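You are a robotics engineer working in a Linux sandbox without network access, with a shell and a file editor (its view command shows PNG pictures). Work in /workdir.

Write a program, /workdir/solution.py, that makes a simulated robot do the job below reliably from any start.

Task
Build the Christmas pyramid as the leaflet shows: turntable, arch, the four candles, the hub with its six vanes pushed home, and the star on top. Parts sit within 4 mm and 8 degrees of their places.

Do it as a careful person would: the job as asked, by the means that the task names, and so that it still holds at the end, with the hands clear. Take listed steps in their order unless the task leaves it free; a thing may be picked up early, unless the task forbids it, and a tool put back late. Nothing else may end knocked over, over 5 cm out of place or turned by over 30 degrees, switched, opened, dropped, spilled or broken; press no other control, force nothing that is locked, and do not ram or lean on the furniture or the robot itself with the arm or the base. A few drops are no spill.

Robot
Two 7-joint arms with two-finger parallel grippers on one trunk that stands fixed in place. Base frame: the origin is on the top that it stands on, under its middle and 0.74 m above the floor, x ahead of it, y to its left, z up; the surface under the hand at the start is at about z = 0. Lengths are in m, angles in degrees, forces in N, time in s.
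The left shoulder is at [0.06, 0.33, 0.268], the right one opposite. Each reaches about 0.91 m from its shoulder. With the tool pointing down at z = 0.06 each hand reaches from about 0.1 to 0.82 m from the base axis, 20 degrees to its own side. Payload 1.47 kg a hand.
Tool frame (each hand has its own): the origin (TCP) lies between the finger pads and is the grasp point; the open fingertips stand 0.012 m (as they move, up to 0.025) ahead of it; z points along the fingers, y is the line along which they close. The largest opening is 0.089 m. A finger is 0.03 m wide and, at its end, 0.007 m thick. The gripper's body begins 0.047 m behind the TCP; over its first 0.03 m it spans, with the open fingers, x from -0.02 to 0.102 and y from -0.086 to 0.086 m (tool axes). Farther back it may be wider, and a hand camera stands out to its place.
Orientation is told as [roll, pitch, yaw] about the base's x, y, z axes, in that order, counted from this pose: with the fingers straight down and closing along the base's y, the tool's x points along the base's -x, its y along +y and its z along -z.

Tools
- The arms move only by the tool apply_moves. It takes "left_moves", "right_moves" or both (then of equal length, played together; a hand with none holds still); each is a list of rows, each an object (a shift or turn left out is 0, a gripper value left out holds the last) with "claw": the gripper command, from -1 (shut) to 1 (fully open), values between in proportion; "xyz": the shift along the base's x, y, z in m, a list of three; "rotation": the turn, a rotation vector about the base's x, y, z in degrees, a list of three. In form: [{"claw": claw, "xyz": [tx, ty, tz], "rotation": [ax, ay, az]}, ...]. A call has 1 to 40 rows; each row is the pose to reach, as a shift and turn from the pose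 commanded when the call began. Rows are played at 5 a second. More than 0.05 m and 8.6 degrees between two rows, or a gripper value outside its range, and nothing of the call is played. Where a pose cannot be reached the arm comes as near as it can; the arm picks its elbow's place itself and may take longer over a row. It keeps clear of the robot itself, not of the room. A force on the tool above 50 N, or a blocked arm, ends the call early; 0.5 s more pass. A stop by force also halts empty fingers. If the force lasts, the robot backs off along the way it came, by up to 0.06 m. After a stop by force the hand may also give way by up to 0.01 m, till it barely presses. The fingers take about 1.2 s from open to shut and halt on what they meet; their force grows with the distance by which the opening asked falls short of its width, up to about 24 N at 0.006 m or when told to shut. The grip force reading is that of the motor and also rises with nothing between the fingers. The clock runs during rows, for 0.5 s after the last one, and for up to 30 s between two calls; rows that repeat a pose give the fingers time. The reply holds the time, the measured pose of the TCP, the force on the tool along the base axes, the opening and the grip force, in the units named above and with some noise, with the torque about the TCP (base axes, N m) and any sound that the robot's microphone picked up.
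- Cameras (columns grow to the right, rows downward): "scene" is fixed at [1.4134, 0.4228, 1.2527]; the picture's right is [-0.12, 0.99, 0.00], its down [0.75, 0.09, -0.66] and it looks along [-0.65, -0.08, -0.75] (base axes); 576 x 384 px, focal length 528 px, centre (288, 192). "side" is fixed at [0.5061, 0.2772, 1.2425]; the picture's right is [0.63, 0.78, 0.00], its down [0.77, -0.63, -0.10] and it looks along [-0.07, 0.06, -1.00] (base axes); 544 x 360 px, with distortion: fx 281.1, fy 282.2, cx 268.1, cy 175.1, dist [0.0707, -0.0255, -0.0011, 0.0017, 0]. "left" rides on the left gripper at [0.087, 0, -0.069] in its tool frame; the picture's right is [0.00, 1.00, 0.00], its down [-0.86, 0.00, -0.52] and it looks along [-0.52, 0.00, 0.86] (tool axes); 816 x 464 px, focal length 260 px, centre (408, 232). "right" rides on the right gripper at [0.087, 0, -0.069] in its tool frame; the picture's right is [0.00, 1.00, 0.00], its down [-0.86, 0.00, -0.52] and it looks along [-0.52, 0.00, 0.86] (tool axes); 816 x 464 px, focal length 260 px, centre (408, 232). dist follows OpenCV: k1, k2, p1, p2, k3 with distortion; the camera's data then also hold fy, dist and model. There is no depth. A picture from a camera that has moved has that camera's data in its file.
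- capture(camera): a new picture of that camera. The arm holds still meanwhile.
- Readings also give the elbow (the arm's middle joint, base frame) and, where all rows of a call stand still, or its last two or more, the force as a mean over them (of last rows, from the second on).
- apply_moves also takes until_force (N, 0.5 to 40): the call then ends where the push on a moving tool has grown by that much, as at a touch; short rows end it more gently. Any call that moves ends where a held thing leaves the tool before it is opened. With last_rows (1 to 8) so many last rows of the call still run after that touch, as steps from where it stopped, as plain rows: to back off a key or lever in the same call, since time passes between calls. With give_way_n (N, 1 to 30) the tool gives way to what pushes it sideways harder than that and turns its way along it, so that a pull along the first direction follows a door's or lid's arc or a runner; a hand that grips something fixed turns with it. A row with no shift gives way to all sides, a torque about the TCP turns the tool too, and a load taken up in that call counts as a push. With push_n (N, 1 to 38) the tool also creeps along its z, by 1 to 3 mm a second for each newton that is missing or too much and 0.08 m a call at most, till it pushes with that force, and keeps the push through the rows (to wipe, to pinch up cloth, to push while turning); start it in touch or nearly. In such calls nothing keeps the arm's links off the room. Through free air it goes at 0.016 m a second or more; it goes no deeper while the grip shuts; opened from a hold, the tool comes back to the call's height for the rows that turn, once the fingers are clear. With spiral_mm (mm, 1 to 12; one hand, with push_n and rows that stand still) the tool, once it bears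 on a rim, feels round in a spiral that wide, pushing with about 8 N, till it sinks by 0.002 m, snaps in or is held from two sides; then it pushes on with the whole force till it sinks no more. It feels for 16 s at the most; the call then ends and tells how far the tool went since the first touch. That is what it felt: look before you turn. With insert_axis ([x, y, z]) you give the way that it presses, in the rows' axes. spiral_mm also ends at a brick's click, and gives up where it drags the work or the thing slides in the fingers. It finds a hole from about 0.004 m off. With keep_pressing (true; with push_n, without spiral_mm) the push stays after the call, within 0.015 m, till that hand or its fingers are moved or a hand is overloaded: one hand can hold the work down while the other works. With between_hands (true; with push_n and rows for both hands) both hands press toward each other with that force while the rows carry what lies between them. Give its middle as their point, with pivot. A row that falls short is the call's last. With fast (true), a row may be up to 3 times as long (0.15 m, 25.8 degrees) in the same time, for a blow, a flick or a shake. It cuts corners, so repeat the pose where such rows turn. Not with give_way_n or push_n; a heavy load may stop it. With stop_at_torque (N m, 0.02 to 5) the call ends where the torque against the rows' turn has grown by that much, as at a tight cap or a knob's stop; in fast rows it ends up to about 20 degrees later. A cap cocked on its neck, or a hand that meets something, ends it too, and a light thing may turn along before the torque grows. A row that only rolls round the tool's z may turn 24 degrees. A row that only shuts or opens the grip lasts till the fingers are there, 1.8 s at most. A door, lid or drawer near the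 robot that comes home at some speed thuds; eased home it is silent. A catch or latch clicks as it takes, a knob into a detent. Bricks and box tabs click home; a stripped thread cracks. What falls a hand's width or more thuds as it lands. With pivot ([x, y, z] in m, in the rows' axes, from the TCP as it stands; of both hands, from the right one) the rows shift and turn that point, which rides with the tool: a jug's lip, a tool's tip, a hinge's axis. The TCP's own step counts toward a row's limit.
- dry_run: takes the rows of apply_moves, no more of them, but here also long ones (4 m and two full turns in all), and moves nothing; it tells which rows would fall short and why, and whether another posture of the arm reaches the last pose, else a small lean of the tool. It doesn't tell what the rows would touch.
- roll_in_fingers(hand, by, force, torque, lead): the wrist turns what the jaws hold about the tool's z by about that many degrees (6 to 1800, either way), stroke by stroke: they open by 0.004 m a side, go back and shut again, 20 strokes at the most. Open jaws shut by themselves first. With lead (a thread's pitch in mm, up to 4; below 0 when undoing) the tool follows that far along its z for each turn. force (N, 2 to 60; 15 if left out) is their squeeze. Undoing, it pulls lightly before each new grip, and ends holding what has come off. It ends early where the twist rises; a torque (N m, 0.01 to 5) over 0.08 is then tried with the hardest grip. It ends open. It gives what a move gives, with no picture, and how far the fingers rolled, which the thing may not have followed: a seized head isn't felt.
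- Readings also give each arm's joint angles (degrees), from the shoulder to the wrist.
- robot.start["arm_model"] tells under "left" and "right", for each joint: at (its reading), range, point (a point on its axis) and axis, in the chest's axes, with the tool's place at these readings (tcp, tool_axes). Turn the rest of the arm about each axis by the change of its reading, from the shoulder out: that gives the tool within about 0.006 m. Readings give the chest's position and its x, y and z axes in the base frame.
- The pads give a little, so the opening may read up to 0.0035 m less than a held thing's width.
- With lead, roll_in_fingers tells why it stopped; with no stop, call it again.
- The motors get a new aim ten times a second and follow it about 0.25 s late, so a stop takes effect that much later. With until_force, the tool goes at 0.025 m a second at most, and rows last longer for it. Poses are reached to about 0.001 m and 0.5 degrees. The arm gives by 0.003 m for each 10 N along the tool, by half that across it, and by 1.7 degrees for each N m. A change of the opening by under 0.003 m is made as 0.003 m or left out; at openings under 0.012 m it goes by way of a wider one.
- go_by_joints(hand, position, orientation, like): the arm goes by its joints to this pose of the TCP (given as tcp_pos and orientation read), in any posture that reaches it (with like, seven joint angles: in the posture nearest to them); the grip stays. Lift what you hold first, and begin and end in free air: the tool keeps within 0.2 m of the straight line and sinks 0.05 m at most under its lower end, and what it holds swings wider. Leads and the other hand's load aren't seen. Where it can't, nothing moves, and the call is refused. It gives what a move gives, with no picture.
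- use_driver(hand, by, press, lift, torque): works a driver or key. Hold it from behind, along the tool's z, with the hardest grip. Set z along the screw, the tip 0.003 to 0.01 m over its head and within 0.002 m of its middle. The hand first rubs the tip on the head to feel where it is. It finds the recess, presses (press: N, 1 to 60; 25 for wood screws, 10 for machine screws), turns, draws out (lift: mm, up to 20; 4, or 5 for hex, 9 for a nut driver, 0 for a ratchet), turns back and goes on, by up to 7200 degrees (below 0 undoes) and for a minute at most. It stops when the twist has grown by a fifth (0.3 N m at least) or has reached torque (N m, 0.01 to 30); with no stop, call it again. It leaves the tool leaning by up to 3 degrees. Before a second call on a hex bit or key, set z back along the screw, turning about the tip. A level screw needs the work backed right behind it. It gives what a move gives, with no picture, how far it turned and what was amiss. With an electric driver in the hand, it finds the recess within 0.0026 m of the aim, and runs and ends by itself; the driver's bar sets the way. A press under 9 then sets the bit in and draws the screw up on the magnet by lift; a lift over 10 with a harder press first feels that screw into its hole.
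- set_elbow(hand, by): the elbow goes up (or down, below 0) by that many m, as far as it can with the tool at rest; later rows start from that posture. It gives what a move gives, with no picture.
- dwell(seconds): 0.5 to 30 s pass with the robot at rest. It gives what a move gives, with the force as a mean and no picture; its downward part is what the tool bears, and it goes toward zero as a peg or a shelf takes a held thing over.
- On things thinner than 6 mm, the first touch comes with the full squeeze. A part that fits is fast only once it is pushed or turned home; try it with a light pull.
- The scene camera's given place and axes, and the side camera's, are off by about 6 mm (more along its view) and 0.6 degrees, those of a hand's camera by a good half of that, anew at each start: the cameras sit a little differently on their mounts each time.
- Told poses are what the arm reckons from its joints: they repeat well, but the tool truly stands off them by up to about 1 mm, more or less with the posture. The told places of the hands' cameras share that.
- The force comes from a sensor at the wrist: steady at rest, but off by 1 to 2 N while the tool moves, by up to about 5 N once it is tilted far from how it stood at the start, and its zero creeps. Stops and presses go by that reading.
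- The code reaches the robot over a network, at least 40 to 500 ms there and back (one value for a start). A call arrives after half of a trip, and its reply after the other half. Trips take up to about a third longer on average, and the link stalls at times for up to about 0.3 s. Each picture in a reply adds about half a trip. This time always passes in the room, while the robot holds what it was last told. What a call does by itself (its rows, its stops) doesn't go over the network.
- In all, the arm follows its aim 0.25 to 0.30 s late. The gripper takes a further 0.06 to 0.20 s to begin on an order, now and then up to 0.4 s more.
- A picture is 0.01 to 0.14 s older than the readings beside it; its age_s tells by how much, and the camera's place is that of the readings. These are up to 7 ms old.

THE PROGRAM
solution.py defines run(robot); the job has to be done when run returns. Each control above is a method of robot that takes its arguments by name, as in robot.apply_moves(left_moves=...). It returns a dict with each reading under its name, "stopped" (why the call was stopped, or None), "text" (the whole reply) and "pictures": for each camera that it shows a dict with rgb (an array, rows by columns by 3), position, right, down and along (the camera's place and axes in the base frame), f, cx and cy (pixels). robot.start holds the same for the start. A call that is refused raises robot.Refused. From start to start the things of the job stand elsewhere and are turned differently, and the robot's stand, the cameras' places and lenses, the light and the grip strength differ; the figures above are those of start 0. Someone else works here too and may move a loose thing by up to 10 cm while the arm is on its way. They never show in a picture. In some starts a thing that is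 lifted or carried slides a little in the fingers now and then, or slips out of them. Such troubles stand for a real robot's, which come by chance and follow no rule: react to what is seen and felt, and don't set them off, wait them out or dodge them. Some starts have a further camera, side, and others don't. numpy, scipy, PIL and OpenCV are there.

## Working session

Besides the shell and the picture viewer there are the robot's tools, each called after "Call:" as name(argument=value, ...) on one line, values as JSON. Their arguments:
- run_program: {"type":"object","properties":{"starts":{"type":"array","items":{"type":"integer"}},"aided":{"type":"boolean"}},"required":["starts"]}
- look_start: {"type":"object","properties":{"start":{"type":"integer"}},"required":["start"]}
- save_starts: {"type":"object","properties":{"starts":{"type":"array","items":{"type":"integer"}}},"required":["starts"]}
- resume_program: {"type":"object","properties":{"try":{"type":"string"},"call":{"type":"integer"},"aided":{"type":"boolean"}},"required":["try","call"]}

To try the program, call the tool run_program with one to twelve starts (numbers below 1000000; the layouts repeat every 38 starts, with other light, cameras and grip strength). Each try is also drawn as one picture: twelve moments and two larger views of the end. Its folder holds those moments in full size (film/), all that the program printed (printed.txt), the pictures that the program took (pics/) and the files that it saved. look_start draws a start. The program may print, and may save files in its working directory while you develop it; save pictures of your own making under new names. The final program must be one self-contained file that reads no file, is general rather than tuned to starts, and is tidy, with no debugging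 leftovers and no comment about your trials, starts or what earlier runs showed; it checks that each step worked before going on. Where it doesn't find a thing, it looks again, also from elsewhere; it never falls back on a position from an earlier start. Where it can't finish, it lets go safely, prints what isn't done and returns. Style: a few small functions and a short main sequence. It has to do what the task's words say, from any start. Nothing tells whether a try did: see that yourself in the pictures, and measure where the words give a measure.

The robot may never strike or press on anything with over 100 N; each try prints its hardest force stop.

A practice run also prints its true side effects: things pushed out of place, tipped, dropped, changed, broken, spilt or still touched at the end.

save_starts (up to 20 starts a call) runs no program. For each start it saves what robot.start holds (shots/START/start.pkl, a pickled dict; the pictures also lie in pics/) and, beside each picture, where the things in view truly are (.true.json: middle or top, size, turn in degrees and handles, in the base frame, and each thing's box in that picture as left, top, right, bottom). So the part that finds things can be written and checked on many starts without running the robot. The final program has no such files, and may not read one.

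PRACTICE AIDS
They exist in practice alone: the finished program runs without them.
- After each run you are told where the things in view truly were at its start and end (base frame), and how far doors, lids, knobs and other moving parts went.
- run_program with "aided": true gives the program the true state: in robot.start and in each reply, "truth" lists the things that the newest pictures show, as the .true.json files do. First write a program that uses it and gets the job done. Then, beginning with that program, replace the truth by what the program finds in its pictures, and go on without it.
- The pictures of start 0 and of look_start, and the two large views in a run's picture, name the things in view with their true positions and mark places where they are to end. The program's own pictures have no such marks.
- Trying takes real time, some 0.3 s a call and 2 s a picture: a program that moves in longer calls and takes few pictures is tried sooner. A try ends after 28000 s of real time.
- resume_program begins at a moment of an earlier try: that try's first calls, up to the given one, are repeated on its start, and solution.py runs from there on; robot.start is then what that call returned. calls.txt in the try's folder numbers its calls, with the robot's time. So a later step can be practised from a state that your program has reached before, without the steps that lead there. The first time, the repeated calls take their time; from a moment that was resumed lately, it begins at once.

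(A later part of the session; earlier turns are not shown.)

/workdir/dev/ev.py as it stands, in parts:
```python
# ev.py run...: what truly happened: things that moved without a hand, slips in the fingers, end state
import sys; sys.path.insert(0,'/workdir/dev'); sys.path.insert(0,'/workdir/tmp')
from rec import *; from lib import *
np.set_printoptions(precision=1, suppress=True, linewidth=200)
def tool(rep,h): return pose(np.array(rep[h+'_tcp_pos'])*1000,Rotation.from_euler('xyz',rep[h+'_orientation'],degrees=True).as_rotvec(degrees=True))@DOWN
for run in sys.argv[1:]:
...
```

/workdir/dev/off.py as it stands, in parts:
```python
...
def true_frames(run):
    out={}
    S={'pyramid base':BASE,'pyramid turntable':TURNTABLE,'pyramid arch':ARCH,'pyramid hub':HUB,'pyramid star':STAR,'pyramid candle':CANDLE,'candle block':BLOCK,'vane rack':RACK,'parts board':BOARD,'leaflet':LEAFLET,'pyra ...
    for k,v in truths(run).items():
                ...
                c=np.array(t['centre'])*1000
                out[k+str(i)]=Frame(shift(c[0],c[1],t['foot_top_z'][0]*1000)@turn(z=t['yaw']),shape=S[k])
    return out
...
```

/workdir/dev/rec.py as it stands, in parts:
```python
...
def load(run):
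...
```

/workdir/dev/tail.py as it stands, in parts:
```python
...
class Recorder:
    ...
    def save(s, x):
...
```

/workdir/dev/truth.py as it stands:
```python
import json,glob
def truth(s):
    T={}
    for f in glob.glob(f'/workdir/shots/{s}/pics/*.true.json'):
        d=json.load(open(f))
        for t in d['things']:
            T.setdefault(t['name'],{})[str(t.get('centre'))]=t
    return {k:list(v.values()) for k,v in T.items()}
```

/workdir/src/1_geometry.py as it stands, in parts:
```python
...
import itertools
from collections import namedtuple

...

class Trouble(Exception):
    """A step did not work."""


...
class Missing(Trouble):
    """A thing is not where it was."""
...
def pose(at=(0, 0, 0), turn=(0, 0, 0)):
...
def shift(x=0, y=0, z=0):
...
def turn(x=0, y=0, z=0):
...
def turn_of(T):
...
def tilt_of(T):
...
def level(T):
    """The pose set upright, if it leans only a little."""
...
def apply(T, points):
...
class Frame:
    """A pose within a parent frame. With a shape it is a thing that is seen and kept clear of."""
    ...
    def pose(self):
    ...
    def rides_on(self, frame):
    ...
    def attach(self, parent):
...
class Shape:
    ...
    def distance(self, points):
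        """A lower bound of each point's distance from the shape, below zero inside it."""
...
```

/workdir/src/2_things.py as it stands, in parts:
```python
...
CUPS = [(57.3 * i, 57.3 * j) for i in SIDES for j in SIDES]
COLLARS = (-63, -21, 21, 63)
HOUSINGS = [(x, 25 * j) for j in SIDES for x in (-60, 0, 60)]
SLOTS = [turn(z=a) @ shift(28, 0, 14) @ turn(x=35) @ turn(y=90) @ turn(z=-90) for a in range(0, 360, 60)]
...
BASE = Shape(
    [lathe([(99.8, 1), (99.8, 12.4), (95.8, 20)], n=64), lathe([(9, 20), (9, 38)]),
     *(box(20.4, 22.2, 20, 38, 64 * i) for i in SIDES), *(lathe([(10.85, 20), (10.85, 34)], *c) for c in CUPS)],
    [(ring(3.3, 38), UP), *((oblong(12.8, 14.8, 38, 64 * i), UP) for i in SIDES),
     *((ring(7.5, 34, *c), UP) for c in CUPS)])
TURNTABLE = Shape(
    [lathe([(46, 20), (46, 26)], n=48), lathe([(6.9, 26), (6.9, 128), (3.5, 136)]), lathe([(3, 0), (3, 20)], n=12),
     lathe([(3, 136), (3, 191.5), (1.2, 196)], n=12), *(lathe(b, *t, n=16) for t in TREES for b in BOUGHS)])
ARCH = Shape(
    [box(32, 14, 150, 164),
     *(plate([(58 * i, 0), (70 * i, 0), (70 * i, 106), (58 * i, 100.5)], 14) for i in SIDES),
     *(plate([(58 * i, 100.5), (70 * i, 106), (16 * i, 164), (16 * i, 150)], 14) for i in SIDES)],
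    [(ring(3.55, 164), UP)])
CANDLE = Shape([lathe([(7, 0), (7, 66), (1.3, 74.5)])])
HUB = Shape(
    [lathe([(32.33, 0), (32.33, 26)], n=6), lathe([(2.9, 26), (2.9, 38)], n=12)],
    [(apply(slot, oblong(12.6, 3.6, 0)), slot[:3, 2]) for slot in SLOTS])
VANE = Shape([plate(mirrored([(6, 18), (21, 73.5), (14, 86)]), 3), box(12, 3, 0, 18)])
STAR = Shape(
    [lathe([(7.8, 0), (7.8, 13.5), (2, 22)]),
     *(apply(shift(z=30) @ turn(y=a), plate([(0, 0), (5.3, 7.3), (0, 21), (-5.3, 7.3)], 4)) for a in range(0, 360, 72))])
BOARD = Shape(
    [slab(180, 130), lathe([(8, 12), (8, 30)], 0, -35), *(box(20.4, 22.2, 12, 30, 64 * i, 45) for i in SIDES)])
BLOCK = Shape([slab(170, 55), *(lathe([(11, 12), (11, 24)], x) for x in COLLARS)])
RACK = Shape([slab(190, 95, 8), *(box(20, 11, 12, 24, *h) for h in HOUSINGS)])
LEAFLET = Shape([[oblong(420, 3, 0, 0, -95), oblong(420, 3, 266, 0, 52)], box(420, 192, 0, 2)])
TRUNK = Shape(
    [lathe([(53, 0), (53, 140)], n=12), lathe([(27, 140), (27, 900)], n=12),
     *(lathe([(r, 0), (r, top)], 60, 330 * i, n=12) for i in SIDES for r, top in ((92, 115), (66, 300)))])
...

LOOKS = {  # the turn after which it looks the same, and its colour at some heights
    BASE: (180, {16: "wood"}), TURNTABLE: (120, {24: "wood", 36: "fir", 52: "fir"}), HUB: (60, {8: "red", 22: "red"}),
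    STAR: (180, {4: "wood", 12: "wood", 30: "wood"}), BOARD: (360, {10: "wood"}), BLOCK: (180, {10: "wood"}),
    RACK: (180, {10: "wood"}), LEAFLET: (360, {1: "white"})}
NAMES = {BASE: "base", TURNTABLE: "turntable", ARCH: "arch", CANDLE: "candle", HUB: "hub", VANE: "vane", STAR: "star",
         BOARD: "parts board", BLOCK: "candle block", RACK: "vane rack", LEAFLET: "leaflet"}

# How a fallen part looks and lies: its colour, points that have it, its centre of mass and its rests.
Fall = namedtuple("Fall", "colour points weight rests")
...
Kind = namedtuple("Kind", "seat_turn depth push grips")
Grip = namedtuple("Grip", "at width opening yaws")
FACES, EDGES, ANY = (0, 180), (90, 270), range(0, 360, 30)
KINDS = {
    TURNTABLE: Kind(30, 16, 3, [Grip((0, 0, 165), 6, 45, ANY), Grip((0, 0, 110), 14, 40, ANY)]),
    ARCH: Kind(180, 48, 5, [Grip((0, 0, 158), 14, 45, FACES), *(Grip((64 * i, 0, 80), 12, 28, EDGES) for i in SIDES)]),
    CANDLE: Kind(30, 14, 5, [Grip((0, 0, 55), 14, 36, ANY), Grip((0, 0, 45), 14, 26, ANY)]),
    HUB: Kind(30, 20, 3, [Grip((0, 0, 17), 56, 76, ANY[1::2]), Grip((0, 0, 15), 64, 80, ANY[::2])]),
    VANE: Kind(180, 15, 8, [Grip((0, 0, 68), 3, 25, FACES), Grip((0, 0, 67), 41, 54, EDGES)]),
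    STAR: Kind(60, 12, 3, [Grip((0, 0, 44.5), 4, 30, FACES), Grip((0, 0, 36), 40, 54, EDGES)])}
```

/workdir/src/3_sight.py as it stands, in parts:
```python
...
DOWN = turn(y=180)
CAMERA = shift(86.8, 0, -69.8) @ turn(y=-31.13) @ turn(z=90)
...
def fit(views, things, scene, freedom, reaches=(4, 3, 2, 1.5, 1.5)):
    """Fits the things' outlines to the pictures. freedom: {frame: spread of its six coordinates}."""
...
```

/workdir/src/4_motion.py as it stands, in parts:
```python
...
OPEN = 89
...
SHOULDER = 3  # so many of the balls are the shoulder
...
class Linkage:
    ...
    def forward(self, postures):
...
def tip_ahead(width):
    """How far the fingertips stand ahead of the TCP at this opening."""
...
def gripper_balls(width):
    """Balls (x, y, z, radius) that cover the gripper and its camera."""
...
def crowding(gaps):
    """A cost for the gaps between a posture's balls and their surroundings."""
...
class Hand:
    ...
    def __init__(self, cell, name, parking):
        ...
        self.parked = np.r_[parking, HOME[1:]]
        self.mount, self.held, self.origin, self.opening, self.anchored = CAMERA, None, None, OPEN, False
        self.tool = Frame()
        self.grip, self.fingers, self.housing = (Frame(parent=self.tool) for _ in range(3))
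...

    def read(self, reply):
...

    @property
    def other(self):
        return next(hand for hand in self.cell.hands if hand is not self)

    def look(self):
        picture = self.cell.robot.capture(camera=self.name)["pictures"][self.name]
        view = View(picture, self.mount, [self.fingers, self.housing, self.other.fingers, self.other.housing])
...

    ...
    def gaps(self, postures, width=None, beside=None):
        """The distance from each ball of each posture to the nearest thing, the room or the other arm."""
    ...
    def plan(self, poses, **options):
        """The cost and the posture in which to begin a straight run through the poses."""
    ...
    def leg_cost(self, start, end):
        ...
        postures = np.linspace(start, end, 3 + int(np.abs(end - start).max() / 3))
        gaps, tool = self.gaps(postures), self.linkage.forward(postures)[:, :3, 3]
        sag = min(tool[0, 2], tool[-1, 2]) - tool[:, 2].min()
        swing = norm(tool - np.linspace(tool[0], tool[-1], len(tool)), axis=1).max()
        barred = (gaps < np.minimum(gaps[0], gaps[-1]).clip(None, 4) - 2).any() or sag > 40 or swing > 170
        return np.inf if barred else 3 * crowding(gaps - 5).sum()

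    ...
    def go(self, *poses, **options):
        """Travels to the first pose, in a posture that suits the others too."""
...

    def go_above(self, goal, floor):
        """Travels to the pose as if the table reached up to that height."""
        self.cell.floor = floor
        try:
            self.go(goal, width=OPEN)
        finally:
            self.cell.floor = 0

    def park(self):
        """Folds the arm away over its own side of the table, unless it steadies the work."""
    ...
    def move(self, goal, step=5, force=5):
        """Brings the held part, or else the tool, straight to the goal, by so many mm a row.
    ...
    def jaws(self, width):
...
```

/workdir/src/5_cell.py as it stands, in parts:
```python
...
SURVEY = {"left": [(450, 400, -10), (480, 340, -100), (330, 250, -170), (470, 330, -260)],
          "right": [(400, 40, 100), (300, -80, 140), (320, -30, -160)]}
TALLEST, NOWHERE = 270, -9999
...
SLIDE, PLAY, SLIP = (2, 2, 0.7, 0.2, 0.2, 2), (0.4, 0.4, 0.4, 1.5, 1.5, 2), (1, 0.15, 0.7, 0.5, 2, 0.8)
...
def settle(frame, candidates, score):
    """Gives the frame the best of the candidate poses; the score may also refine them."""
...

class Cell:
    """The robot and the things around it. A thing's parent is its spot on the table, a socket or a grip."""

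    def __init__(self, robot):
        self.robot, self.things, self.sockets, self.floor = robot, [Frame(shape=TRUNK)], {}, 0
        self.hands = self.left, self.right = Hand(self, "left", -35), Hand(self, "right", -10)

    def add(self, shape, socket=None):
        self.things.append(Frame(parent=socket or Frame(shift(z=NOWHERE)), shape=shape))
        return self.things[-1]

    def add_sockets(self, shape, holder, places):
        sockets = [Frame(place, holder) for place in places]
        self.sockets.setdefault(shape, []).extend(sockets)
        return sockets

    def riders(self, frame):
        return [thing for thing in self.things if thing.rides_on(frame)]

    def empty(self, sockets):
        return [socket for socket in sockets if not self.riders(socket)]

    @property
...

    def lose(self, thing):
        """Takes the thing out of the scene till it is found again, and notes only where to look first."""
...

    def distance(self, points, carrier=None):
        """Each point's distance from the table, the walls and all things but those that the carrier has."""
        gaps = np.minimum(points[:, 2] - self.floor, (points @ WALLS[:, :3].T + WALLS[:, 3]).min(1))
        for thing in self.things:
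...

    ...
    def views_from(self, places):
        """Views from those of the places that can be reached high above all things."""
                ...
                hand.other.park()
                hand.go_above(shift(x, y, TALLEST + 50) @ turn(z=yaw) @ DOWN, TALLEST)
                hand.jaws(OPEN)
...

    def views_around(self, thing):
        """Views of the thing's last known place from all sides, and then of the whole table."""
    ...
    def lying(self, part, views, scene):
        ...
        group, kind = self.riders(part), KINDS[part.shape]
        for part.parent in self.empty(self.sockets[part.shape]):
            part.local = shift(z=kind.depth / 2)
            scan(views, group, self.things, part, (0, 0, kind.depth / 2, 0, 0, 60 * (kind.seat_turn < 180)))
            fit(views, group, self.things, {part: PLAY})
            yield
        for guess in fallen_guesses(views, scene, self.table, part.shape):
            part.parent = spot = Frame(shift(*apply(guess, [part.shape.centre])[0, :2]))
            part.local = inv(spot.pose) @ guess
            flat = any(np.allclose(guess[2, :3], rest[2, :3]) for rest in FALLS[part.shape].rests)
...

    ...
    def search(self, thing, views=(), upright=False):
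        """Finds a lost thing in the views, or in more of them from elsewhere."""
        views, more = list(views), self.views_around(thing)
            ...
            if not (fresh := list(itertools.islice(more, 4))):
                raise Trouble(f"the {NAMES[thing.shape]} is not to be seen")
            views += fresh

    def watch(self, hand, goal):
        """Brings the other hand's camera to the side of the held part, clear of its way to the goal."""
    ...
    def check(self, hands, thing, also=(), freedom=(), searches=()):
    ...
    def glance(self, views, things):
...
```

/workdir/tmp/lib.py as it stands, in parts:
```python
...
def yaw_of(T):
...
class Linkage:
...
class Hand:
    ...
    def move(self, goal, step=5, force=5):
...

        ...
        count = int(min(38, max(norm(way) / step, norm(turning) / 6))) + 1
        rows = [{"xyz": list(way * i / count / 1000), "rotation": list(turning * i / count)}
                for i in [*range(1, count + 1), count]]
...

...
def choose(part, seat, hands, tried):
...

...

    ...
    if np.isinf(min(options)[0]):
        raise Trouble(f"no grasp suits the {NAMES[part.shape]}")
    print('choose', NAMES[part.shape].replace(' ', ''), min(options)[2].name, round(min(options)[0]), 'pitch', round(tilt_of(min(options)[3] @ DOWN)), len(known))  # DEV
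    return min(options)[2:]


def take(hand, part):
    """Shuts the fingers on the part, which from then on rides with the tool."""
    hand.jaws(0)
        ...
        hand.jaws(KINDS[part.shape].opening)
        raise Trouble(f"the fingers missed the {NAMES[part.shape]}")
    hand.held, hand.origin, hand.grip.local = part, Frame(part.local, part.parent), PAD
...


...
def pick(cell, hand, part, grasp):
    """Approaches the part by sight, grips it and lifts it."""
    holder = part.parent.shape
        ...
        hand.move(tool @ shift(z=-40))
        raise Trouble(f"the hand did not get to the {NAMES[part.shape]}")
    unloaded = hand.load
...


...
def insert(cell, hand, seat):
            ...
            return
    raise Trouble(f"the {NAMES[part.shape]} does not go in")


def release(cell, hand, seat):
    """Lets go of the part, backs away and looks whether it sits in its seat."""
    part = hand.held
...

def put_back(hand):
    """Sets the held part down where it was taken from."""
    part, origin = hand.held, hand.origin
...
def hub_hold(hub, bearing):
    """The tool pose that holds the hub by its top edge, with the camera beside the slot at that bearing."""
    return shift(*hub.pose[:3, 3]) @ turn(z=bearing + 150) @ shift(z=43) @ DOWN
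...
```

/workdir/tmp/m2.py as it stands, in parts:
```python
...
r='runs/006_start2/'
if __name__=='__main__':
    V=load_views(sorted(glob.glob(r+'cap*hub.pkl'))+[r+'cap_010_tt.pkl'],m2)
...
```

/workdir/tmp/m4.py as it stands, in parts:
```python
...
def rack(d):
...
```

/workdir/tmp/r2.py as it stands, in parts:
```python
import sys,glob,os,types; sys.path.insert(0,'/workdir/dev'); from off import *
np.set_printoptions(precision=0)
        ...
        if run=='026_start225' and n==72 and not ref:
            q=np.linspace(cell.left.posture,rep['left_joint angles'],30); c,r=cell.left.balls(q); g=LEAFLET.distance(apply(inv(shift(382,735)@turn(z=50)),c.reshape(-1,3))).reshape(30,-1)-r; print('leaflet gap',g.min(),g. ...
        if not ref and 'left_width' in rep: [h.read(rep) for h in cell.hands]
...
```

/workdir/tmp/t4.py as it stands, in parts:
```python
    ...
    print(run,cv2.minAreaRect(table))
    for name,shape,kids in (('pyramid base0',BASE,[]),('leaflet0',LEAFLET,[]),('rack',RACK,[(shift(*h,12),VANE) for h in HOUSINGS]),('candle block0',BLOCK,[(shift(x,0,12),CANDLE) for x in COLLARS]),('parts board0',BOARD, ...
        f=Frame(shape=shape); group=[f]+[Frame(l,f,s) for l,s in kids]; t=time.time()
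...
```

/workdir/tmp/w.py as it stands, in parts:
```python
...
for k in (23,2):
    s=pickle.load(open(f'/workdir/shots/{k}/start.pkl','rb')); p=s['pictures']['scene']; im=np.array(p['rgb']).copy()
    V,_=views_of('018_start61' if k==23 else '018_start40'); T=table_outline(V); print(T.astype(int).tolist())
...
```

```bash
cd /workdir && cp -r src tmp/src_v3 && python - <<'E'
import re
def sub(f,a,b,n=1):
    s=open(f).read(); assert s.count(a)>=1,(f,a); open(f,'w').write(s.replace(a,b) if n==0 else s.replace(a,b,n))
f='src/2_things.py'
sub(f,'''    VANE: Kind(180, 15, 8, [Grip((0, 0, 68), 3, 25, FACES), Grip((0, 0, 67), 41, 54, EDGES)]),
    STAR: Kind(60, 12, 3, [Grip((0, 0, 44.5), 4, 30, FACES), Grip((0, 0, 36), 40, 54, EDGES)])}
''','''    VANE: Kind(180, 15, 8, [Grip((0, 0, 68), 3, 25, FACES)]),
    STAR: Kind(60, 12, 3, [Grip((0, 0, 44.5), 4, 30, FACES), Grip((0, 0, 36), 40, 52, EDGES)])}
FALLEN_VANE = Kind(180, 12, 2.5, [*KINDS[VANE].grips, Grip((0, 0, 70), 42, 52, EDGES)])  # goes back into the rack
''')
f='src/4_motion.py'
sub(f,'''    def go_above(self, goal, floor):
        """Travels to the pose as if the table reached up to that height."""
        self.cell.floor = floor
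        try:
            self.go(goal, width=OPEN)
        finally:
            self.cell.floor = 0

''','')
sub(f,'''        gaps, tool = self.gaps(postures), self.linkage.forward(postures)[:, :3, 3]
''','''        gaps, tool = self.gaps(postures), self.linkage.forward(postures)[:, :3, 3]
        centres, radii = self.balls(postures)
        heights = (centres[..., 2] - radii)[:, SHOULDER:] - self.cell.unknown_height
''')
sub(f,'3 * crowding(gaps - 5).sum()','3 * crowding(np.minimum(gaps, heights) - 5).sum()')
sub(f,'''        self.mount, self.held, self.origin, self.opening, self.anchored = CAMERA, None, None, OPEN, False
''','''        self.mount, self.opening, self.anchored = CAMERA, OPEN, False
        self.held = self.kind = self.origin = None
''')
f='src/5_cell.py'
sub(f,'self.robot, self.things, self.sockets, self.floor = robot, [Frame(shape=TRUNK)], {}, 0','self.robot, self.things, self.sockets, self.attempts = robot, [Frame(shape=TRUNK)], {}, Counter()')
sub(f,'np.minimum(points[:, 2] - self.floor, ','np.minimum(points[:, 2], ')
sub(f,'''    def lose(self, thing):''','''    @property
    def unknown_height(self):
        """While a thing is lost, it may stand anywhere up to this height."""
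        return TALLEST * any(map(is_lost, self.things))

    def lose(self, thing):''')
sub(f,'hand.go_above(shift(x, y, TALLEST + 50) @ turn(z=yaw) @ DOWN, TALLEST)','hand.go(shift(x, y, TALLEST + 50) @ turn(z=yaw) @ DOWN, width=OPEN)')
sub(f,'''            fit(views, group, self.things, {part: PLAY})
            yield
''','''            fit(views, group, self.things, {part: PLAY})
            if not sits_home(part):
                part.attach(Frame(parent=part.parent))
            yield
''')
sub(f,'''class Cell:''','''def sits_home(part):
    return norm(part.local[:3, 3]) < 2.5 and tilt_of(part.local) < 6


class Cell:''')
sub(f,'''        """Finds a lost thing in the views, or in more of them from elsewhere."""''','''        """Finds a lost thing in the views, or in more of them from elsewhere. Returns the views."""''')
sub(f,'''                raise Trouble(f"the {NAMES[thing.shape]} is not to be seen")
            views += fresh
''','''                raise Hopeless(f"the {NAMES[thing.shape]} is not to be seen")
            views += fresh
        return views
''')
f='src/1_geometry.py'
sub(f,'from collections import namedtuple','from collections import Counter, namedtuple')
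sub(f,'''class Trouble(Exception):''','''class Hopeless(Exception):
    """The job can't be finished."""


class Trouble(Exception):''')
E
cat > src/6_job.py <<'E'
# ---------------------------------------------------------------- handling the parts

PITCHES = (0, 20, 40, 60, 75, 90, 105, 120)
NUDGES = [(0, 0), (0, 0), (0.9, 0), (-0.9, 0), (0, 0.9), (0, -0.9), (1.8, 0), (-1.8, 0), (0, 1.8), (0, -1.8)]

# pad: where the fingers hold, in the tool's frame; tool: the tool in the part's frame;
# shallow: from 0, with the middle of the pads, to 1, with their very tips.
Grasp = namedtuple("Grasp", "grip pad tool shallow")


def grasp_of(grip, yaw, pitch=0, shallow=0, corner=0):
    pad = shift(12 * shallow * corner, 0, 10 + shallow * (tip_ahead(grip.width) - 11.2))
    return Grasp(grip, pad, shift(*grip.at) @ turn(z=yaw) @ turn(y=pitch) @ DOWN @ inv(pad), shallow)


def free_grasps(cell, part, grip, pitch):
    """From each side, the deepest grasp that keeps the gripper clear of what lies round the part."""
    balls = gripper_balls(grip.opening)
    for yaw, leaning in itertools.product(grip.yaws, {pitch, -pitch}):
        for shallow, corner in [(0, 0), *itertools.product((0.4, 0.7, 0.85, 1), (0, -1, 1))]:
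            grasp = grasp_of(grip, yaw, leaning, shallow, corner)
            if (cell.distance(apply(level(part.pose) @ grasp.tool, balls[:, :3]), part) > balls[:, 3] + 0.5).all():
                yield grasp
                break


def drawn_out(place, kind):
    """The pose of a part at that place once it is lifted clear of its socket or of the table."""
    lift = shift(z=kind.depth + 25)
    return level(place.pose) @ lift if place.holder else lift @ level(place.pose)


def pick_run(part, kind, grasp):
    tool = level(part.pose) @ grasp.tool
    return tool @ shift(z=-60), tool @ shift(z=-3 * grasp.shallow), drawn_out(part, kind) @ grasp.tool


def place_run(place, kind, tool):
    return drawn_out(place, kind) @ tool, place.pose @ tool, place.pose @ tool @ shift(z=-45)


def seatings(seats, kind):
    return [Frame(turn(z=spin), seat) for seat in seats for spin in range(0, 360, kind.seat_turn)]


def choose(cell, part, kind, seats, hands):
    """The hand and the grasp that serve best to take the part and to bring it to one of the seats."""
    options, known = [(np.inf,)], {}

    def cost(hand, grip, run):
        key = hand, grip, (np.round(run[1], 2) + 0).tobytes()
        if key not in known:
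            beside = None if hand.other.anchored else hand.other.parked
            known[key] = hand.plan(run, width=grip.opening, beside=beside)[0]
        return known[key]

    tiers = [(pitch + 45 * spare, grip, pitch) for spare, grip in enumerate(kind.grips) for pitch in PITCHES]
    for awkward, grip, pitch in sorted(tiers, key=lambda tier: tier[0]):
        for hand, grasp in itertools.product(hands, free_grasps(cell, part, grip, pitch)):
            attempt = part, hand, grasp.tool.tobytes()
            total = awkward + 150 * grasp.shallow + 8 * abs(grasp.pad[0, 3]) + 30 * cell.attempts[attempt] ** 2
            if (total := total + cost(hand, grip, pick_run(part, kind, grasp))) < min(options)[0]:
                total += min(cost(hand, grip, place_run(place, kind, grasp.tool)) for place in seatings(seats, kind))
                options.append((total, len(options), attempt, hand, grasp))
        if min(options)[0] < 150:
            break
    if np.isinf(min(options)[0]):
        raise Trouble(f"no grasp suits the {NAMES[part.shape]}")
    _, _, attempt, hand, grasp = min(options)
    print('choose', NAMES[part.shape].replace(' ', ''), hand.name, round(_ * 0 + min(options)[0]), 'pitch', round(tilt_of(grasp.tool @ DOWN)), 'grip', kind.grips.index(grasp.grip), 'pad', grasp.pad[[0, 2], 3], len(known))  # DEV
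    cell.attempts[attempt] += 1
    return hand, grasp


def take(hand, part, kind, grasp):
    """Shuts the fingers on the part, which from then on rides with the tool."""
    hand.jaws(0)
    if abs(hand.width - grasp.grip.width) > 2.5 + 2 * grasp.shallow:
        hand.jaws(grasp.grip.opening)
        raise Trouble(f"the fingers missed the {NAMES[part.shape]}")
    hand.held, hand.kind, hand.opening = part, kind, grasp.grip.opening
    hand.origin, hand.grip.local = Frame(part.local, part.parent), grasp.pad
    part.attach(hand.grip)


def let_go(hand, onto, retreat=45):
    part, hand.held, hand.anchored = hand.held, None, False
    part.attach(onto)
    hand.jaws(hand.opening)
    hand.move(hand.tool.pose @ shift(z=-retreat))


def pick(cell, hand, part, kind, grasp):
    """Approaches the part by sight, grips it and lifts it."""
    holder, tool = part.holder, lambda: level(part.pose) @ grasp.tool
    play, lean = ({part: (0.1, 0.1, 0.1, 2, 1, 0)}, {part: (0, 0, 0, 6, 4, 0)}) if holder else ({}, {})
    hand.other.park()
    hand.jaws(grasp.grip.opening)
    hand.go(*pick_run(part, kind, grasp))
    cell.glance(cell.check([hand], part, freedom=play, searches=lean), cell.loose)
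    hand.move(tool() @ shift(z=-25))
    cell.check([hand], part, freedom=play, searches=lean)
    hand.move(tool() @ shift(z=3 * grasp.shallow), step=2.5 - 1.5 * grasp.shallow, force=5 - 2 * grasp.shallow)
    if norm((tool() - hand.tool.pose)[:3, 3]) > 3 + 2 * grasp.shallow:
        hand.move(tool() @ shift(z=-40))
        raise Trouble(f"the hand did not get to the {NAMES[part.shape]}")
    unloaded = hand.load
    take(hand, part, kind, grasp)
    askew = part.local @ grasp.tool @ grasp.pad
    part.local = pose(askew[:3, 3] * (1, 0, 1), turn_of(askew) * (0, 1, 0)) @ inv(grasp.tool @ grasp.pad)
    if hand.move(drawn_out(hand.origin, kind), force=10) or holder and hand.load > unloaded + 1:
        raise Trouble(f"the {NAMES[part.shape]} sticks where it is")


def approach(cell, hand, seats):
    """Carries the held part to above the handiest seat, turned in the handiest way. Returns that seat."""
    tool = inv(hand.held.pose) @ hand.tool.pose
    hand.other.park()
    best = min(seatings(seats, hand.kind),
               key=lambda place: hand.plan(place_run(place, hand.kind, tool), width=hand.opening)[0])
    seat, run = best.parent, place_run(best, hand.kind, tool)
    seat.local = seat.local @ best.local
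    hand.go(*run, width=hand.opening)
    if not hand.other.anchored:
        cell.watch(hand, run[1])
    return seat


def insert(cell, hand, seat):
    """Lines the held part up with its seat by sight and feels it in."""
    part, kind = hand.held, hand.kind
    offset = lambda: (inv(seat.pose) @ part.pose)[:3, 3]
    hover = kind.depth + 5
    for nudge in NUDGES:
        for _ in range(3):
            cell.check([hand, hand.other], seat.holder, [part], {hand.grip: SLIP}, {hand.grip: (8, 0, 18, 0, 12, 0)})
            off = norm(offset() - (0, 0, hover))
            print('   off', offset(), turn_of(inv(seat.pose) @ part.pose), 'slip', hand.grip.local[:3, 3], turn_of(hand.grip.local))  # DEV
            hand.move(seat.pose @ shift(*nudge, hover))
            if off < 3:
                break
        for force in (kind.push, 1.7 * kind.push):
            hand.move(seat.pose @ shift(*nudge, -force / 2), step=1, force=force)
            print('   height', offset())  # DEV
            if not 2.2 < offset()[2] < kind.depth - 0.5:
                break
        hover = min(offset()[2], kind.depth) + 5
        if offset()[2] < 4 or hand.move(seat.pose @ shift(*nudge, hover), step=3):
            return
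    raise Trouble(f"the {NAMES[part.shape]} does not go in")


def release(cell, hand, seat):
    """Lets go of the part, backs away and looks whether it sits in its seat."""
    part = hand.held
    let_go(hand, seat)
    part.local = np.eye(4)
    cell.check([hand, hand.other], part, freedom={part: (0.4, 0.4, 3, 1.5, 1.5, 2)}, searches={part: (0, 0, 20, 0, 0, 0)})
    print('   seated', part.local[:3, 3], turn_of(part.local))  # DEV
    if not sits_home(part):
        raise Missing(part)


def put_back(hand):
    """Sets the held part down where it was taken from."""
    if not hand.anchored:
        hand.other.park()
        hand.go(*place_run(hand.origin, hand.kind, inv(hand.held.pose) @ hand.tool.pose)[:1], width=hand.opening)
        hand.move(shift(z=-2) @ hand.origin.pose, step=2, force=4)
    let_go(hand, hand.origin.parent)


def install(cell, part, kind, seats, hands):
    """Brings the part into one of the seats."""
    print('=====', NAMES[part.shape])  # DEV
    cell.attempts[part] += 1
    seats = [seat for seat in seats if part.rides_on(seat)] or cell.empty(seats)
    if not (hand := cell.carrier(part)):
        hand, grasp = choose(cell, part, kind, seats, hands)
        pick(cell, hand, part, kind, grasp)
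    seat = approach(cell, hand, seats)
    insert(cell, hand, seat)
    release(cell, hand, seat)


# ---------------------------------------------------------------- the vanes

HUB_GRASP = grasp_of(KINDS[HUB].grips[0], 0)


def facing(slot):
    return np.degrees(np.arctan2(slot.pose[1, 2], slot.pose[0, 2]))


def hub_hold(hub, bearing):
    """The tool pose that holds the hub by its top edge, with the camera beside the slot at that bearing."""
    return shift(*hub.pose[:3, 3]) @ turn(z=bearing + 150) @ shift(z=43) @ DOWN


def choose_bearing(cell, slot):
    """The side from which the left hand gets at the slot best while the right one holds the hub."""
    hub, kind, (grip,) = slot.holder, KINDS[VANE], KINDS[VANE].grips
    kept, costs = hub.local, {}
    for bearing in range(-15, 91, 5):
        hub.local = hub.local @ turn(z=bearing - facing(slot))
        holds = [hub_hold(hub, bearing - stroke) for stroke in (0, 30, 60)]
        holding, posture = cell.right.plan(holds, width=HUB_GRASP.grip.opening, beside=cell.left.parked)
        runs = {place_run(slot, kind, grasp_of(grip, yaw, pitch).tool): 3 * abs(pitch)
                for yaw in grip.yaws for pitch in (0, 20, -20)}
        costs[bearing] = holding + min(cell.left.plan(run, width=grip.opening, beside=posture)[0] + awkward
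                                       for run, awkward in runs)
    hub.local = kept
    print({b: round(min(c, 9999)) for b, c in costs.items() if b % 15 == 0})  # DEV
    return min(costs, key=costs.get)
E
```

```text
(no output)
```

```bash
cd /workdir && python - <<'E'
def sub(f,a,b):
    s=open(f).read(); assert s.count(a)==1,(f,a,s.count(a)); open(f,'w').write(s.replace(a,b))
f='src/6_job.py'
s=open(f).read()
s=s[:s.index('# ---------------------------------------------------------------- the vanes')]
s+='''# ---------------------------------------------------------------- the vanes

HUB_GRASP = grasp_of(KINDS[HUB].grips[0], 0)
ASIDE = 150  # the hand on the hub is turned so far from the slot, which leaves its camera beside it


def facing(slot):
    return np.degrees(np.arctan2(slot.pose[1, 2], slot.pose[0, 2]))


def hub_hold(hub, bearing):
    """The tool pose that holds the hub by its top edge, for a slot at that bearing."""
    return shift(*hub.pose[:3, 3]) @ turn(z=bearing + ASIDE) @ shift(z=43) @ DOWN


def choose_bearing(cell, slot):
    """The side from which the left hand gets at the slot best while the right one holds the hub."""
    hub, kind, (grip,) = slot.holder, KINDS[VANE], KINDS[VANE].grips
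    kept, costs = hub.local, {}
    for bearing in range(-15, 91, 5):
        hub.local = hub.local @ turn(z=bearing - facing(slot))
        holds = [hub_hold(hub, bearing - stroke) for stroke in (0, 30, 60)]
        holding, posture = cell.right.plan(holds, width=HUB_GRASP.grip.opening, beside=cell.left.parked)
        costs[bearing] = holding + min(
            cell.left.plan(place_run(slot, kind, grasp_of(grip, yaw, pitch).tool), width=grip.opening, beside=posture)[0]
            + 4 * abs(pitch) for yaw in grip.yaws for pitch in (0, 20, -20))
    hub.local = kept
    print({b: round(min(c, 9999)) for b, c in costs.items() if b % 15 == 0})  # DEV
    return min(costs, key=costs.get)


def turn_hub(cell, slot, bearing):
    """The right hand takes a new hold of the hub and turns it by up to one slot toward the bearing."""
    hand, hub = cell.right, slot.holder
    lead = 60 * max(0, (lag(slot, bearing) - 10) // 60)
    hold = lambda: hub_hold(hub, facing(slot) + lead)
    if hand.anchored:
        let_go(hand, hand.origin.parent, retreat=22)
        hand.move(shift(z=22) @ hold())
    else:
        hand.jaws(HUB_GRASP.grip.opening)
        hand.go(shift(z=30) @ hold(), hold(), hub_hold(hub, bearing))
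    cell.check([hand], hub, freedom={hub: (2, 2, 1, 1.5, 1.5, 3)}, searches={hub: (4, 4, 0, 0, 0, 30)})
    hand.move(shift(z=12) @ hold())
    hand.move(hold(), step=1.5, force=4)
    take(hand, hub, KINDS[HUB], HUB_GRASP)
    hand.anchored = True
    hand.move(level(hub.pose) @ turn(z=bearing - facing(slot) - lead))


def lag(slot, bearing):
    """How far the hub has yet to turn for the slot to face the bearing."""
    return (bearing + 10 - facing(slot)) % 360 - 10


def offer_slot(cell, slots):
    """The right hand turns one of the slots to the left hand, and keeps hold of the hub."""
    hand = cell.right
    cell.left.park()
    bearing = yaw_of(hand.tool.pose @ DOWN) - ASIDE if hand.anchored else choose_bearing(cell, slots[0])
    slot = min(slots, key=lambda slot: lag(slot, bearing))
    for _ in SLOTS:
        turn_hub(cell, slot, bearing)
        if lag(slot, bearing) < 10:
            return slot
    raise Trouble("the hub does not turn")


def free_hub(cell):
    if cell.right.anchored:
        put_back(cell.right)


def fit_vane(cell, vane):
    """Pushes the vane into the hub; one that has fallen is first stood up in the rack."""
    hand = cell.carrier(vane)
    if vane in cell.loose or hand and hand.kind is FALLEN_VANE:
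        free_hub(cell)
        install(cell, vane, FALLEN_VANE, cell.homes[VANE], cell.hands)
    else:
        slot = offer_slot(cell, cell.open_to(vane, cell.seats[VANE]))
        install(cell, vane, KINDS[VANE], [slot], [cell.left])


# ---------------------------------------------------------------- the job

MISHAPS = 16  # so many are made good before the robot gives up


def build(cell):
    """Takes those steps of the leaflet that are still to be taken, and looks the pyramid over."""
    for shape, seats in cell.seats.items():
        while parts := cell.to_do(shape):
            part = min(parts, key=lambda part: (not cell.carrier(part), cell.attempts[part] // 2))
            if shape is VANE:
                fit_vane(cell, part)
            else:
                install(cell, part, KINDS[shape], seats, cell.hands)
        free_hub(cell)
    cell.glance(list(itertools.islice(cell.views_around(cell.base), 3)), cell.riders(cell.base))


def recover(cell):
    """Finds what has been lost. If nothing has, what a hand could not get on with is put back."""
    lost = any(map(is_lost, cell.things))
    for hand in cell.hands:
        if hand.anchored or hand.held and not lost:
            put_back(hand)
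    for thing in filter(is_lost, cell.things):
        cell.glance(cell.search(thing), cell.loose)


def persevere(cell):
    for _ in range(MISHAPS):
        try:
            recover(cell)
            return build(cell)
        except Trouble as trouble:
            print(f"Trying again, as {trouble}.")
            if isinstance(trouble, Missing):
                cell.lose(trouble.thing)
    raise Hopeless("too many things went wrong")


def give_up(cell, reason):
    """Sets down what the hands hold, where it came from or else right below, and tells what is left."""
    for hand in cell.hands:
        with contextlib.suppress(Trouble):
            if hand.held:
                put_back(hand)
        with contextlib.suppress(Trouble):
            if hand.held:
                hand.move(shift(z=-hand.tool.pose[2, 3]) @ hand.held.pose, step=8, force=3)
                let_go(hand, Frame())
    left = ", ".join(NAMES[part.shape] for shape in SEATS for part in cell.to_do(shape))
    print(f"Not done, as {reason}. Not in place: {left or 'nothing that was seen'}.")


def run(robot):
    cell = Cell(robot)
    try:
        cell.survey()
        persevere(cell)
        print("The pyramid is built.")
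    except (Hopeless, robot.Refused) as reason:
        give_up(cell, reason)
    for hand in cell.hands:
        with contextlib.suppress(Trouble):
            hand.park()
'''
open(f,'w').write(s)
sub(f,'''    seats = [seat for seat in seats if part.rides_on(seat)] or cell.empty(seats)
''','''    seats = cell.open_to(part, seats)
''')
sub(f,'''hand.go(*place_run(hand.origin, hand.kind, inv(hand.held.pose) @ hand.tool.pose)[:1], width=hand.opening)''','''hand.go(drawn_out(hand.origin, hand.kind) @ inv(hand.held.pose) @ hand.tool.pose, width=hand.opening)''')
sub(f,'round(_ * 0 + min(options)[0])','round(min(options)[0])')
f='src/2_things.py'
sub(f,'''    BASE: (180, {16: "wood"}), TURNTABLE: (120, {24: "wood", 36: "fir", 52: "fir"}), HUB: (60, {8: "red", 22: "red"}),
    STAR: (180, {4: "wood", 12: "wood", 30: "wood"}), BOARD: (360, {10: "wood"}), BLOCK: (180, {10: "wood"}),
    RACK: (180, {10: "wood"}), LEAFLET: (360, {1: "white"})}
''','''    BASE: (180, {16: "wood"}), LEAFLET: (360, {1: "white"}), RACK: (180, {10: "wood"}), BLOCK: (180, {10: "wood"}),
    BOARD: (360, {10: "wood"}), TURNTABLE: (120, {24: "wood", 36: "fir", 52: "fir"}), HUB: (60, {8: "red", 22: "red"}),
    STAR: (180, {4: "wood", 12: "wood", 30: "wood"})}
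''')
sub(f,'''LOOKS = {  # the turn after which it looks the same, and its colour at some heights
''','''# The things that stand on the table: the turn after which each looks the same, and its colour at some heights.
LOOKS = {
''')
sub(f,'''# How a fallen part looks''','''# What holds the other parts at first, and the seats of all parts in the leaflet's order.
HOMES = {ARCH: (BOARD, [shift(0, 45, 12)]), CANDLE: (BLOCK, [shift(x, 0, 12) for x in COLLARS]),
         VANE: (RACK, [shift(*housing, 12) for housing in HOUSINGS])}
SEATS = {TURNTABLE: (BASE, [shift(z=22)]), ARCH: (BASE, [shift(z=20)]), CANDLE: (BASE, [shift(*c, 20) for c in CUPS]),
         HUB: (TURNTABLE, [shift(z=176)]), VANE: (HUB, [slot @ shift(z=-15) for slot in SLOTS]),
         STAR: (HUB, [shift(z=26)])}

# How a fallen part looks''')
f='src/5_cell.py'
s=open(f).read()
a=s.index('    def __init__(self, robot):'); b=s.index('    def riders(')
s=s[:a]+'''    def __init__(self, robot):
        loose = {shape: Frame(parent=Frame(shift(z=NOWHERE)), shape=shape) for shape in LOOKS}
        self.homes, self.seats = (
            {shape: [Frame(place, loose[holder]) for place in places] for shape, (holder, places) in sockets.items()}
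            for sockets in (HOMES, SEATS))
        housed = [Frame(parent=home, shape=shape) for shape, homes in self.homes.items() for home in homes]
        self.things, self.base = [Frame(shape=TRUNK), *loose.values(), *housed], loose[BASE]
        self.robot, self.attempts = robot, Counter()
        self.hands = self.left, self.right = Hand(self, "left", -35), Hand(self, "right", -10)

'''+s[b:]
open(f,'w').write(s)
sub(f,'''    def empty(self, sockets):
        return [socket for socket in sockets if not self.riders(socket)]
''','''    def carrier(self, part):
        return next((hand for hand in self.hands if hand.held is part), None)

    def open_to(self, part, sockets):
        """The socket that the part is halfway into, or else the empty ones."""
        return [s for s in sockets if part.rides_on(s)] or [s for s in sockets if not self.riders(s)]

    def to_do(self, shape):
        return [part for part in self.things if part.shape is shape and part.parent not in self.seats[shape]]
''')
sub(f,'''        for part.parent in self.empty(self.sockets[part.shape]):
            part.local = shift(z=kind.depth / 2)
            scan(views, group, self.things, part, (0, 0, kind.depth / 2, 0, 0, 60 * (kind.seat_turn < 180)))
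''','''        spins = [shift(z=kind.depth / 2) @ turn(z=spin) for spin in range(0, 360, kind.seat_turn)]
        spans = 0, 0, kind.depth / 2, 0, 0, kind.seat_turn % 180 / 2
        for part.parent in self.open_to(part, self.homes.get(part.shape, []) + self.seats[part.shape]):
            settle(part, spins, lambda: scan(views, group, self.things, part, spans))
''')
E
cat > dev/fake.py <<'E'
# kinematic stand-in: true places, no pictures; checks that the planner finds its way in every layout
import sys,time,pickle,io,contextlib,traceback; sys.path.insert(0,'/workdir/dev'); sys.path.insert(0,'/workdir/tmp')
import lib; from lib import *; from truth import truth
np.set_printoptions(precision=1, suppress=True, linewidth=200)
class Fake:
    class Refused(Exception): pass
    def __init__(s,k):
        s.start=pickle.load(open(f'/workdir/shots/{k}/start.pkl','rb')); s.k=k; s.t=0; s.n=0; s.worst=[]
        s.L={h:Linkage(s.start,h) for h in('left','right')}; s.q={h:np.array(s.start[h+'_joint angles']) for h in s.L}; s.w={h:88.7 for h in s.L}
        s.start={**s.start,**s.reply()}
    def reply(s):
        r={'stopped':None}
        for h in s.L:
            T=s.L[h].forward(s.q[h])[0]
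            r[h+'_tcp_pos']=T[:3,3]/1000; r[h+'_orientation']=Rotation.from_matrix((T@DOWN)[:3,:3]).as_euler('xyz',degrees=True); r[h+'_joint angles']=s.q[h]; r[h+'_width']=s.w[h]/1000; r[h+'_force']=[0,0,0]
        return r
    def go_by_joints(s,hand,position,orientation,like):
        s.t+=np.abs(s.q[hand]-like).max()/45+1; s.n+=1; s.q[hand]=np.array(like)
        if VERB: print('     go',hand,np.round(like),np.array(position)*1000)
        return s.reply()
    def apply_moves(s,**kw):
        for h in s.L:
            rows=kw.get(h+'_moves',[]); T0=s.L[h].forward(s.q[h])[0]
            for r in rows:
                if 'claw' in r: s.w[h]=(r['claw']+1)/2*89 or WIDTH[0]
                if 'xyz' in r:
                    c=T0[:3,3]+np.array(kw.get('pivot',(0,0,0)))*1000; G=pose(c+np.array(r['xyz'])*1000,r['rotation'])@shift(*-c)@T0
                    q,ok=s.L[h].inverse(G,s.q[h]); s.q[h]=q[0]
                    if not ok[0]: s.worst.append('short '+h)
            s.t+=len(rows)*.2+.25
        s.n+=1
        return s.reply()
WIDTH=[0]; take0=lib.take
def take(hand,part,kind,grasp): WIDTH[0]=grasp.grip.width; take0(hand,part,kind,grasp)
lib.take=take
def survey(self):
    T=truth(self.robot.k); self.robot.cell=self
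    T.setdefault('pyramid base',[{'centre':[.364,.201] if self.robot.k==23 else [.4,.237],'yaw':45,'foot_top_z':[0]}]); T.setdefault('leaflet',[{'centre':[.64,.781],'yaw':53,'foot_top_z':[0]}])
    f=lambda t:shift(*(np.array(t['centre'][:2])*1000),t['foot_top_z'][0]*1000)@turn(z=t['yaw'])
    for hand in self.hands:
        for x,y,yaw in SURVEY[hand.name]:
            if not list(self.views_from([(hand,x,y,yaw)])): print('{noview',hand.name,x,y,yaw)
    for thing in self.loose:
        n=NAMES[thing.shape]
        if thing.shape is RACK:
            P=np.array([t['centre'] for t in T['pyramid vane']])*1000; yaw=T['pyramid vane'][0]['yaw']+90; thing.parent.local=shift(*P.mean(0)[:2])@turn(z=yaw)
        elif thing.shape is BLOCK:
            P=np.array([t['centre'] for t in T['pyramid candle']])*1000; thing.parent.local=shift(*P.mean(0)[:2])@turn(z=T['pyramid candle'][0]['yaw'])
        elif thing.shape is BOARD:
            thing.parent.local=f(T['pyramid arch'][0])@shift(0,-45,-12)
        else: thing.parent.local=f(T[[k for k in T if k.endswith(n)][0]][0])
    self.table=np.array([(0,-300),(800,-300),(800,800),(0,800)],np.float32)
    if hasattr(self,'surveyed'): self.surveyed()
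Cell.survey=survey; Cell.check=Cell.glance=lambda *a,**k:[]; Hand.look=lambda s:1
VERB='-v' in sys.argv
if __name__=='__main__':
  for k in map(int,[a for a in sys.argv[1:] if a!='-v']):
    r=Fake(k); t=time.time(); out=io.StringIO(); err=''
    try:
        with contextlib.redirect_stdout(sys.stdout if VERB else out): lib.run(r)
    except Exception: err=traceback.format_exc()
    L=out.getvalue().split('\n')
    print(k,f'{time.time()-t:.0f}s sim {r.t:.0f} n {r.n}',' '.join(l.split()[1][:2]+l.split()[2][0].upper()+l.split()[3]+('' if l.split()[5]=='0' else '/'+l.split()[5])+('' if l.split()[7]=='0' else '*') for l in L if l.startswith('choose')),'W',max([int(l.split()[1]) for l in L if l.startswith('   watch')]+[0]),list(dict.fromkeys(l[:60] for l in L if l.startswith(('{no','Not','Trying')))),set(r.worst) or '',err,flush=True)
E
dev/mk.sh && (OMP_NUM_THREADS=1 python dev/fake.py 0 24 & OMP_NUM_THREADS=1 python dev/fake.py 31 35; wait)
```

```text
0 19s sim 614 n 286 tuL30 arL85 caL56 caL47 caL61 caL78 huL43 vaL119 vaL105 vaL96 vaL137 vaL100 vaL89 stL98/20 W 203 []  
31 24s sim 563 n 263 tuR16 arR47 caL53 caL47 caL63 caL79 huL42 vaL137 vaL117 vaL112 vaL148/20 vaL110 vaL100 W 221 ['Trying again, as no grasp suits the star.', 'Not done, as too many things went wrong. Not in place: star.']  
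35 19s sim 616 n 289 tuL24 arL90 caL54 caL46 caL62 caL88 huL63 vaL140 vaL101 vaL92 vaL131/20 vaL104 vaL83 stL92/20 W 203 []  
24 28s sim 624 n 291 tuL72 arR52 caL50 caL62 caL52 caL100 huL42 vaL109 vaL95 vaL89 vaL106 vaL90 vaL81 stL159/20 stL189/20 stL279/20 stL429/20 stL430 W 239 ['Trying again, as the left arm finds no way.']  
```

```bash
cd /workdir && (OMP_NUM_THREADS=1 python dev/fake.py -v 24 > tmp/f0.txt & OMP_NUM_THREADS=1 python dev/fake.py -v 31 > tmp/f1.txt; wait); sed -n '/===== star/,$p' tmp/f0.txt | cut -c1-150 | head -50; python - <<'E'
import sys; sys.path.insert(0,'/workdir/dev')
from truth import truth
for k in (24,31):
    T=truth(k)
    print(k,{n:[([round(c*1000) for c in t['centre']],t['yaw']) for t in v][:1] for n,v in T.items()})
from PIL import Image
import glob
ims=[Image.open(glob.glob(f'/workdir/shots/{k}/pics/*scene.png')[0]).resize((864,576)) for k in (24,31)]
im=Image.new('RGB',(1728,576)); [im.paste(i,(864*j,0)) for j,i in enumerate(ims)]; im.save('/workdir/tmp/a.png')
E
```

```text
===== star
choose star left 159 pitch 20 grip 0 pad [ 0. 10.] 32
     go right [-10. -30.   0. 118.   0.  92.  -0.] [ 369.7 -384.5  390.4]
Trying again, as the left arm finds no way.
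===== star
choose star left 189 pitch 20 grip 0 pad [ 0. 10.] 32
Trying again, as the left arm finds no way.
===== star
choose star left 279 pitch 20 grip 0 pad [ 0. 10.] 32
Trying again, as the left arm finds no way.
===== star
choose star left 429 pitch 20 grip 0 pad [ 0. 10.] 32
Trying again, as the left arm finds no way.
===== star
choose star left 430 pitch 0 grip 0 pad [-12.   23.3] 26
     go left [-27.   6. -19. 120.  60. 126. 169.] [400.  369.1 362.2]
     go left [-35.  10.  12. 108.  64.  78. 135.] [604.2 345.3 315.3]
     go left [ 110.  -40.  -22.  142.  -19.   77. -148.] [121.2  38.6 272.4]
     go left [ 132.  -51.  -44.  165.  -38.   62. -148.] [ 56.8  82.  127.8]
     go left [  17.   -2.   -0.   54.    0.  128. -133.] [389.5 231.1 585.8]
     go left [  17.  -26.   -0.  126.   -0.   80. -133.] [389.6 231.1 325.9]
   watch 67 1
     go right [ 42.  31.  -1.  48.  19.  97. 105.] [458.7 135.4 409.6]
   off [-0. -0. 37.] [ 0. -0. -0.] slip [-12.    0.   23.3] [0. 0. 0.]
   off [ 0. -0. 17.] [-0. -0. -0.] slip [-12.    0.   23.3] [0. 0. 0.]
   height [ 0.  -0.  -1.5]
   seated [0. 0. 0.] [0. 0. 0.]
     go right [-10. -30.   0. 118.   0.  92. 105.] [ 369.8 -384.5  390.4]
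     go left [ 109.  -29.  -44.   65.  -28.  133. -131.] [340. 237. 580.]
     go left [  96.  -64.  -43.  130.  -39.  103. -116.] [340. 237. 320.]
     go left [ 109.  -29.  -44.   65.  -28.  133. -131.] [340. 237. 580.]
     go left [ 23. -21.   1. 122.   0.  78. -66.] [400. 177. 320.]
     go left [ 13. -13.  -0. 116.   0.  78.  13.] [460. 237. 320.]
The pyramid is built.
     go left [-35. -30.   0. 118.   0.  92.  13.] [317.8 510.5 390.5]
24 30s sim 624 n 291  W 0 []  
24 {'pyramid turntable': [([116, 175, 98], 52.0)], 'pyramid arch': [([235, 109, 94], 43.0)], 'pyramid hub': [([363, -49, 19], 33.0)], 'pyramid star': [([57, 70, 26], 91.0)], 'pyramid vane': [([650, 280, 55], -43.0)], 'pyramid candle': [([471, 373, 49], 67.0)], 'pyramid base': [([400, 237, 19], 45.0)], 'parts board': [([266, 76, 15], 43.0)]}
31 {'pyramid turntable': [([207, -7, 110], 53.0)], 'pyramid arch': [([188, 104, 94], 53.0)], 'pyramid hub': [([437, 13, 19], 47.0)], 'pyramid star': [([189, 322, 26], 60.0)], 'pyramid vane': [([630, 223, 55], -52.0)], 'pyramid candle': [([522, 440, 49], 63.0)], 'leaflet': [([369, 578, 133], 48.0)], 'candle block': [([550, 496, 12], 63.0)]}
```

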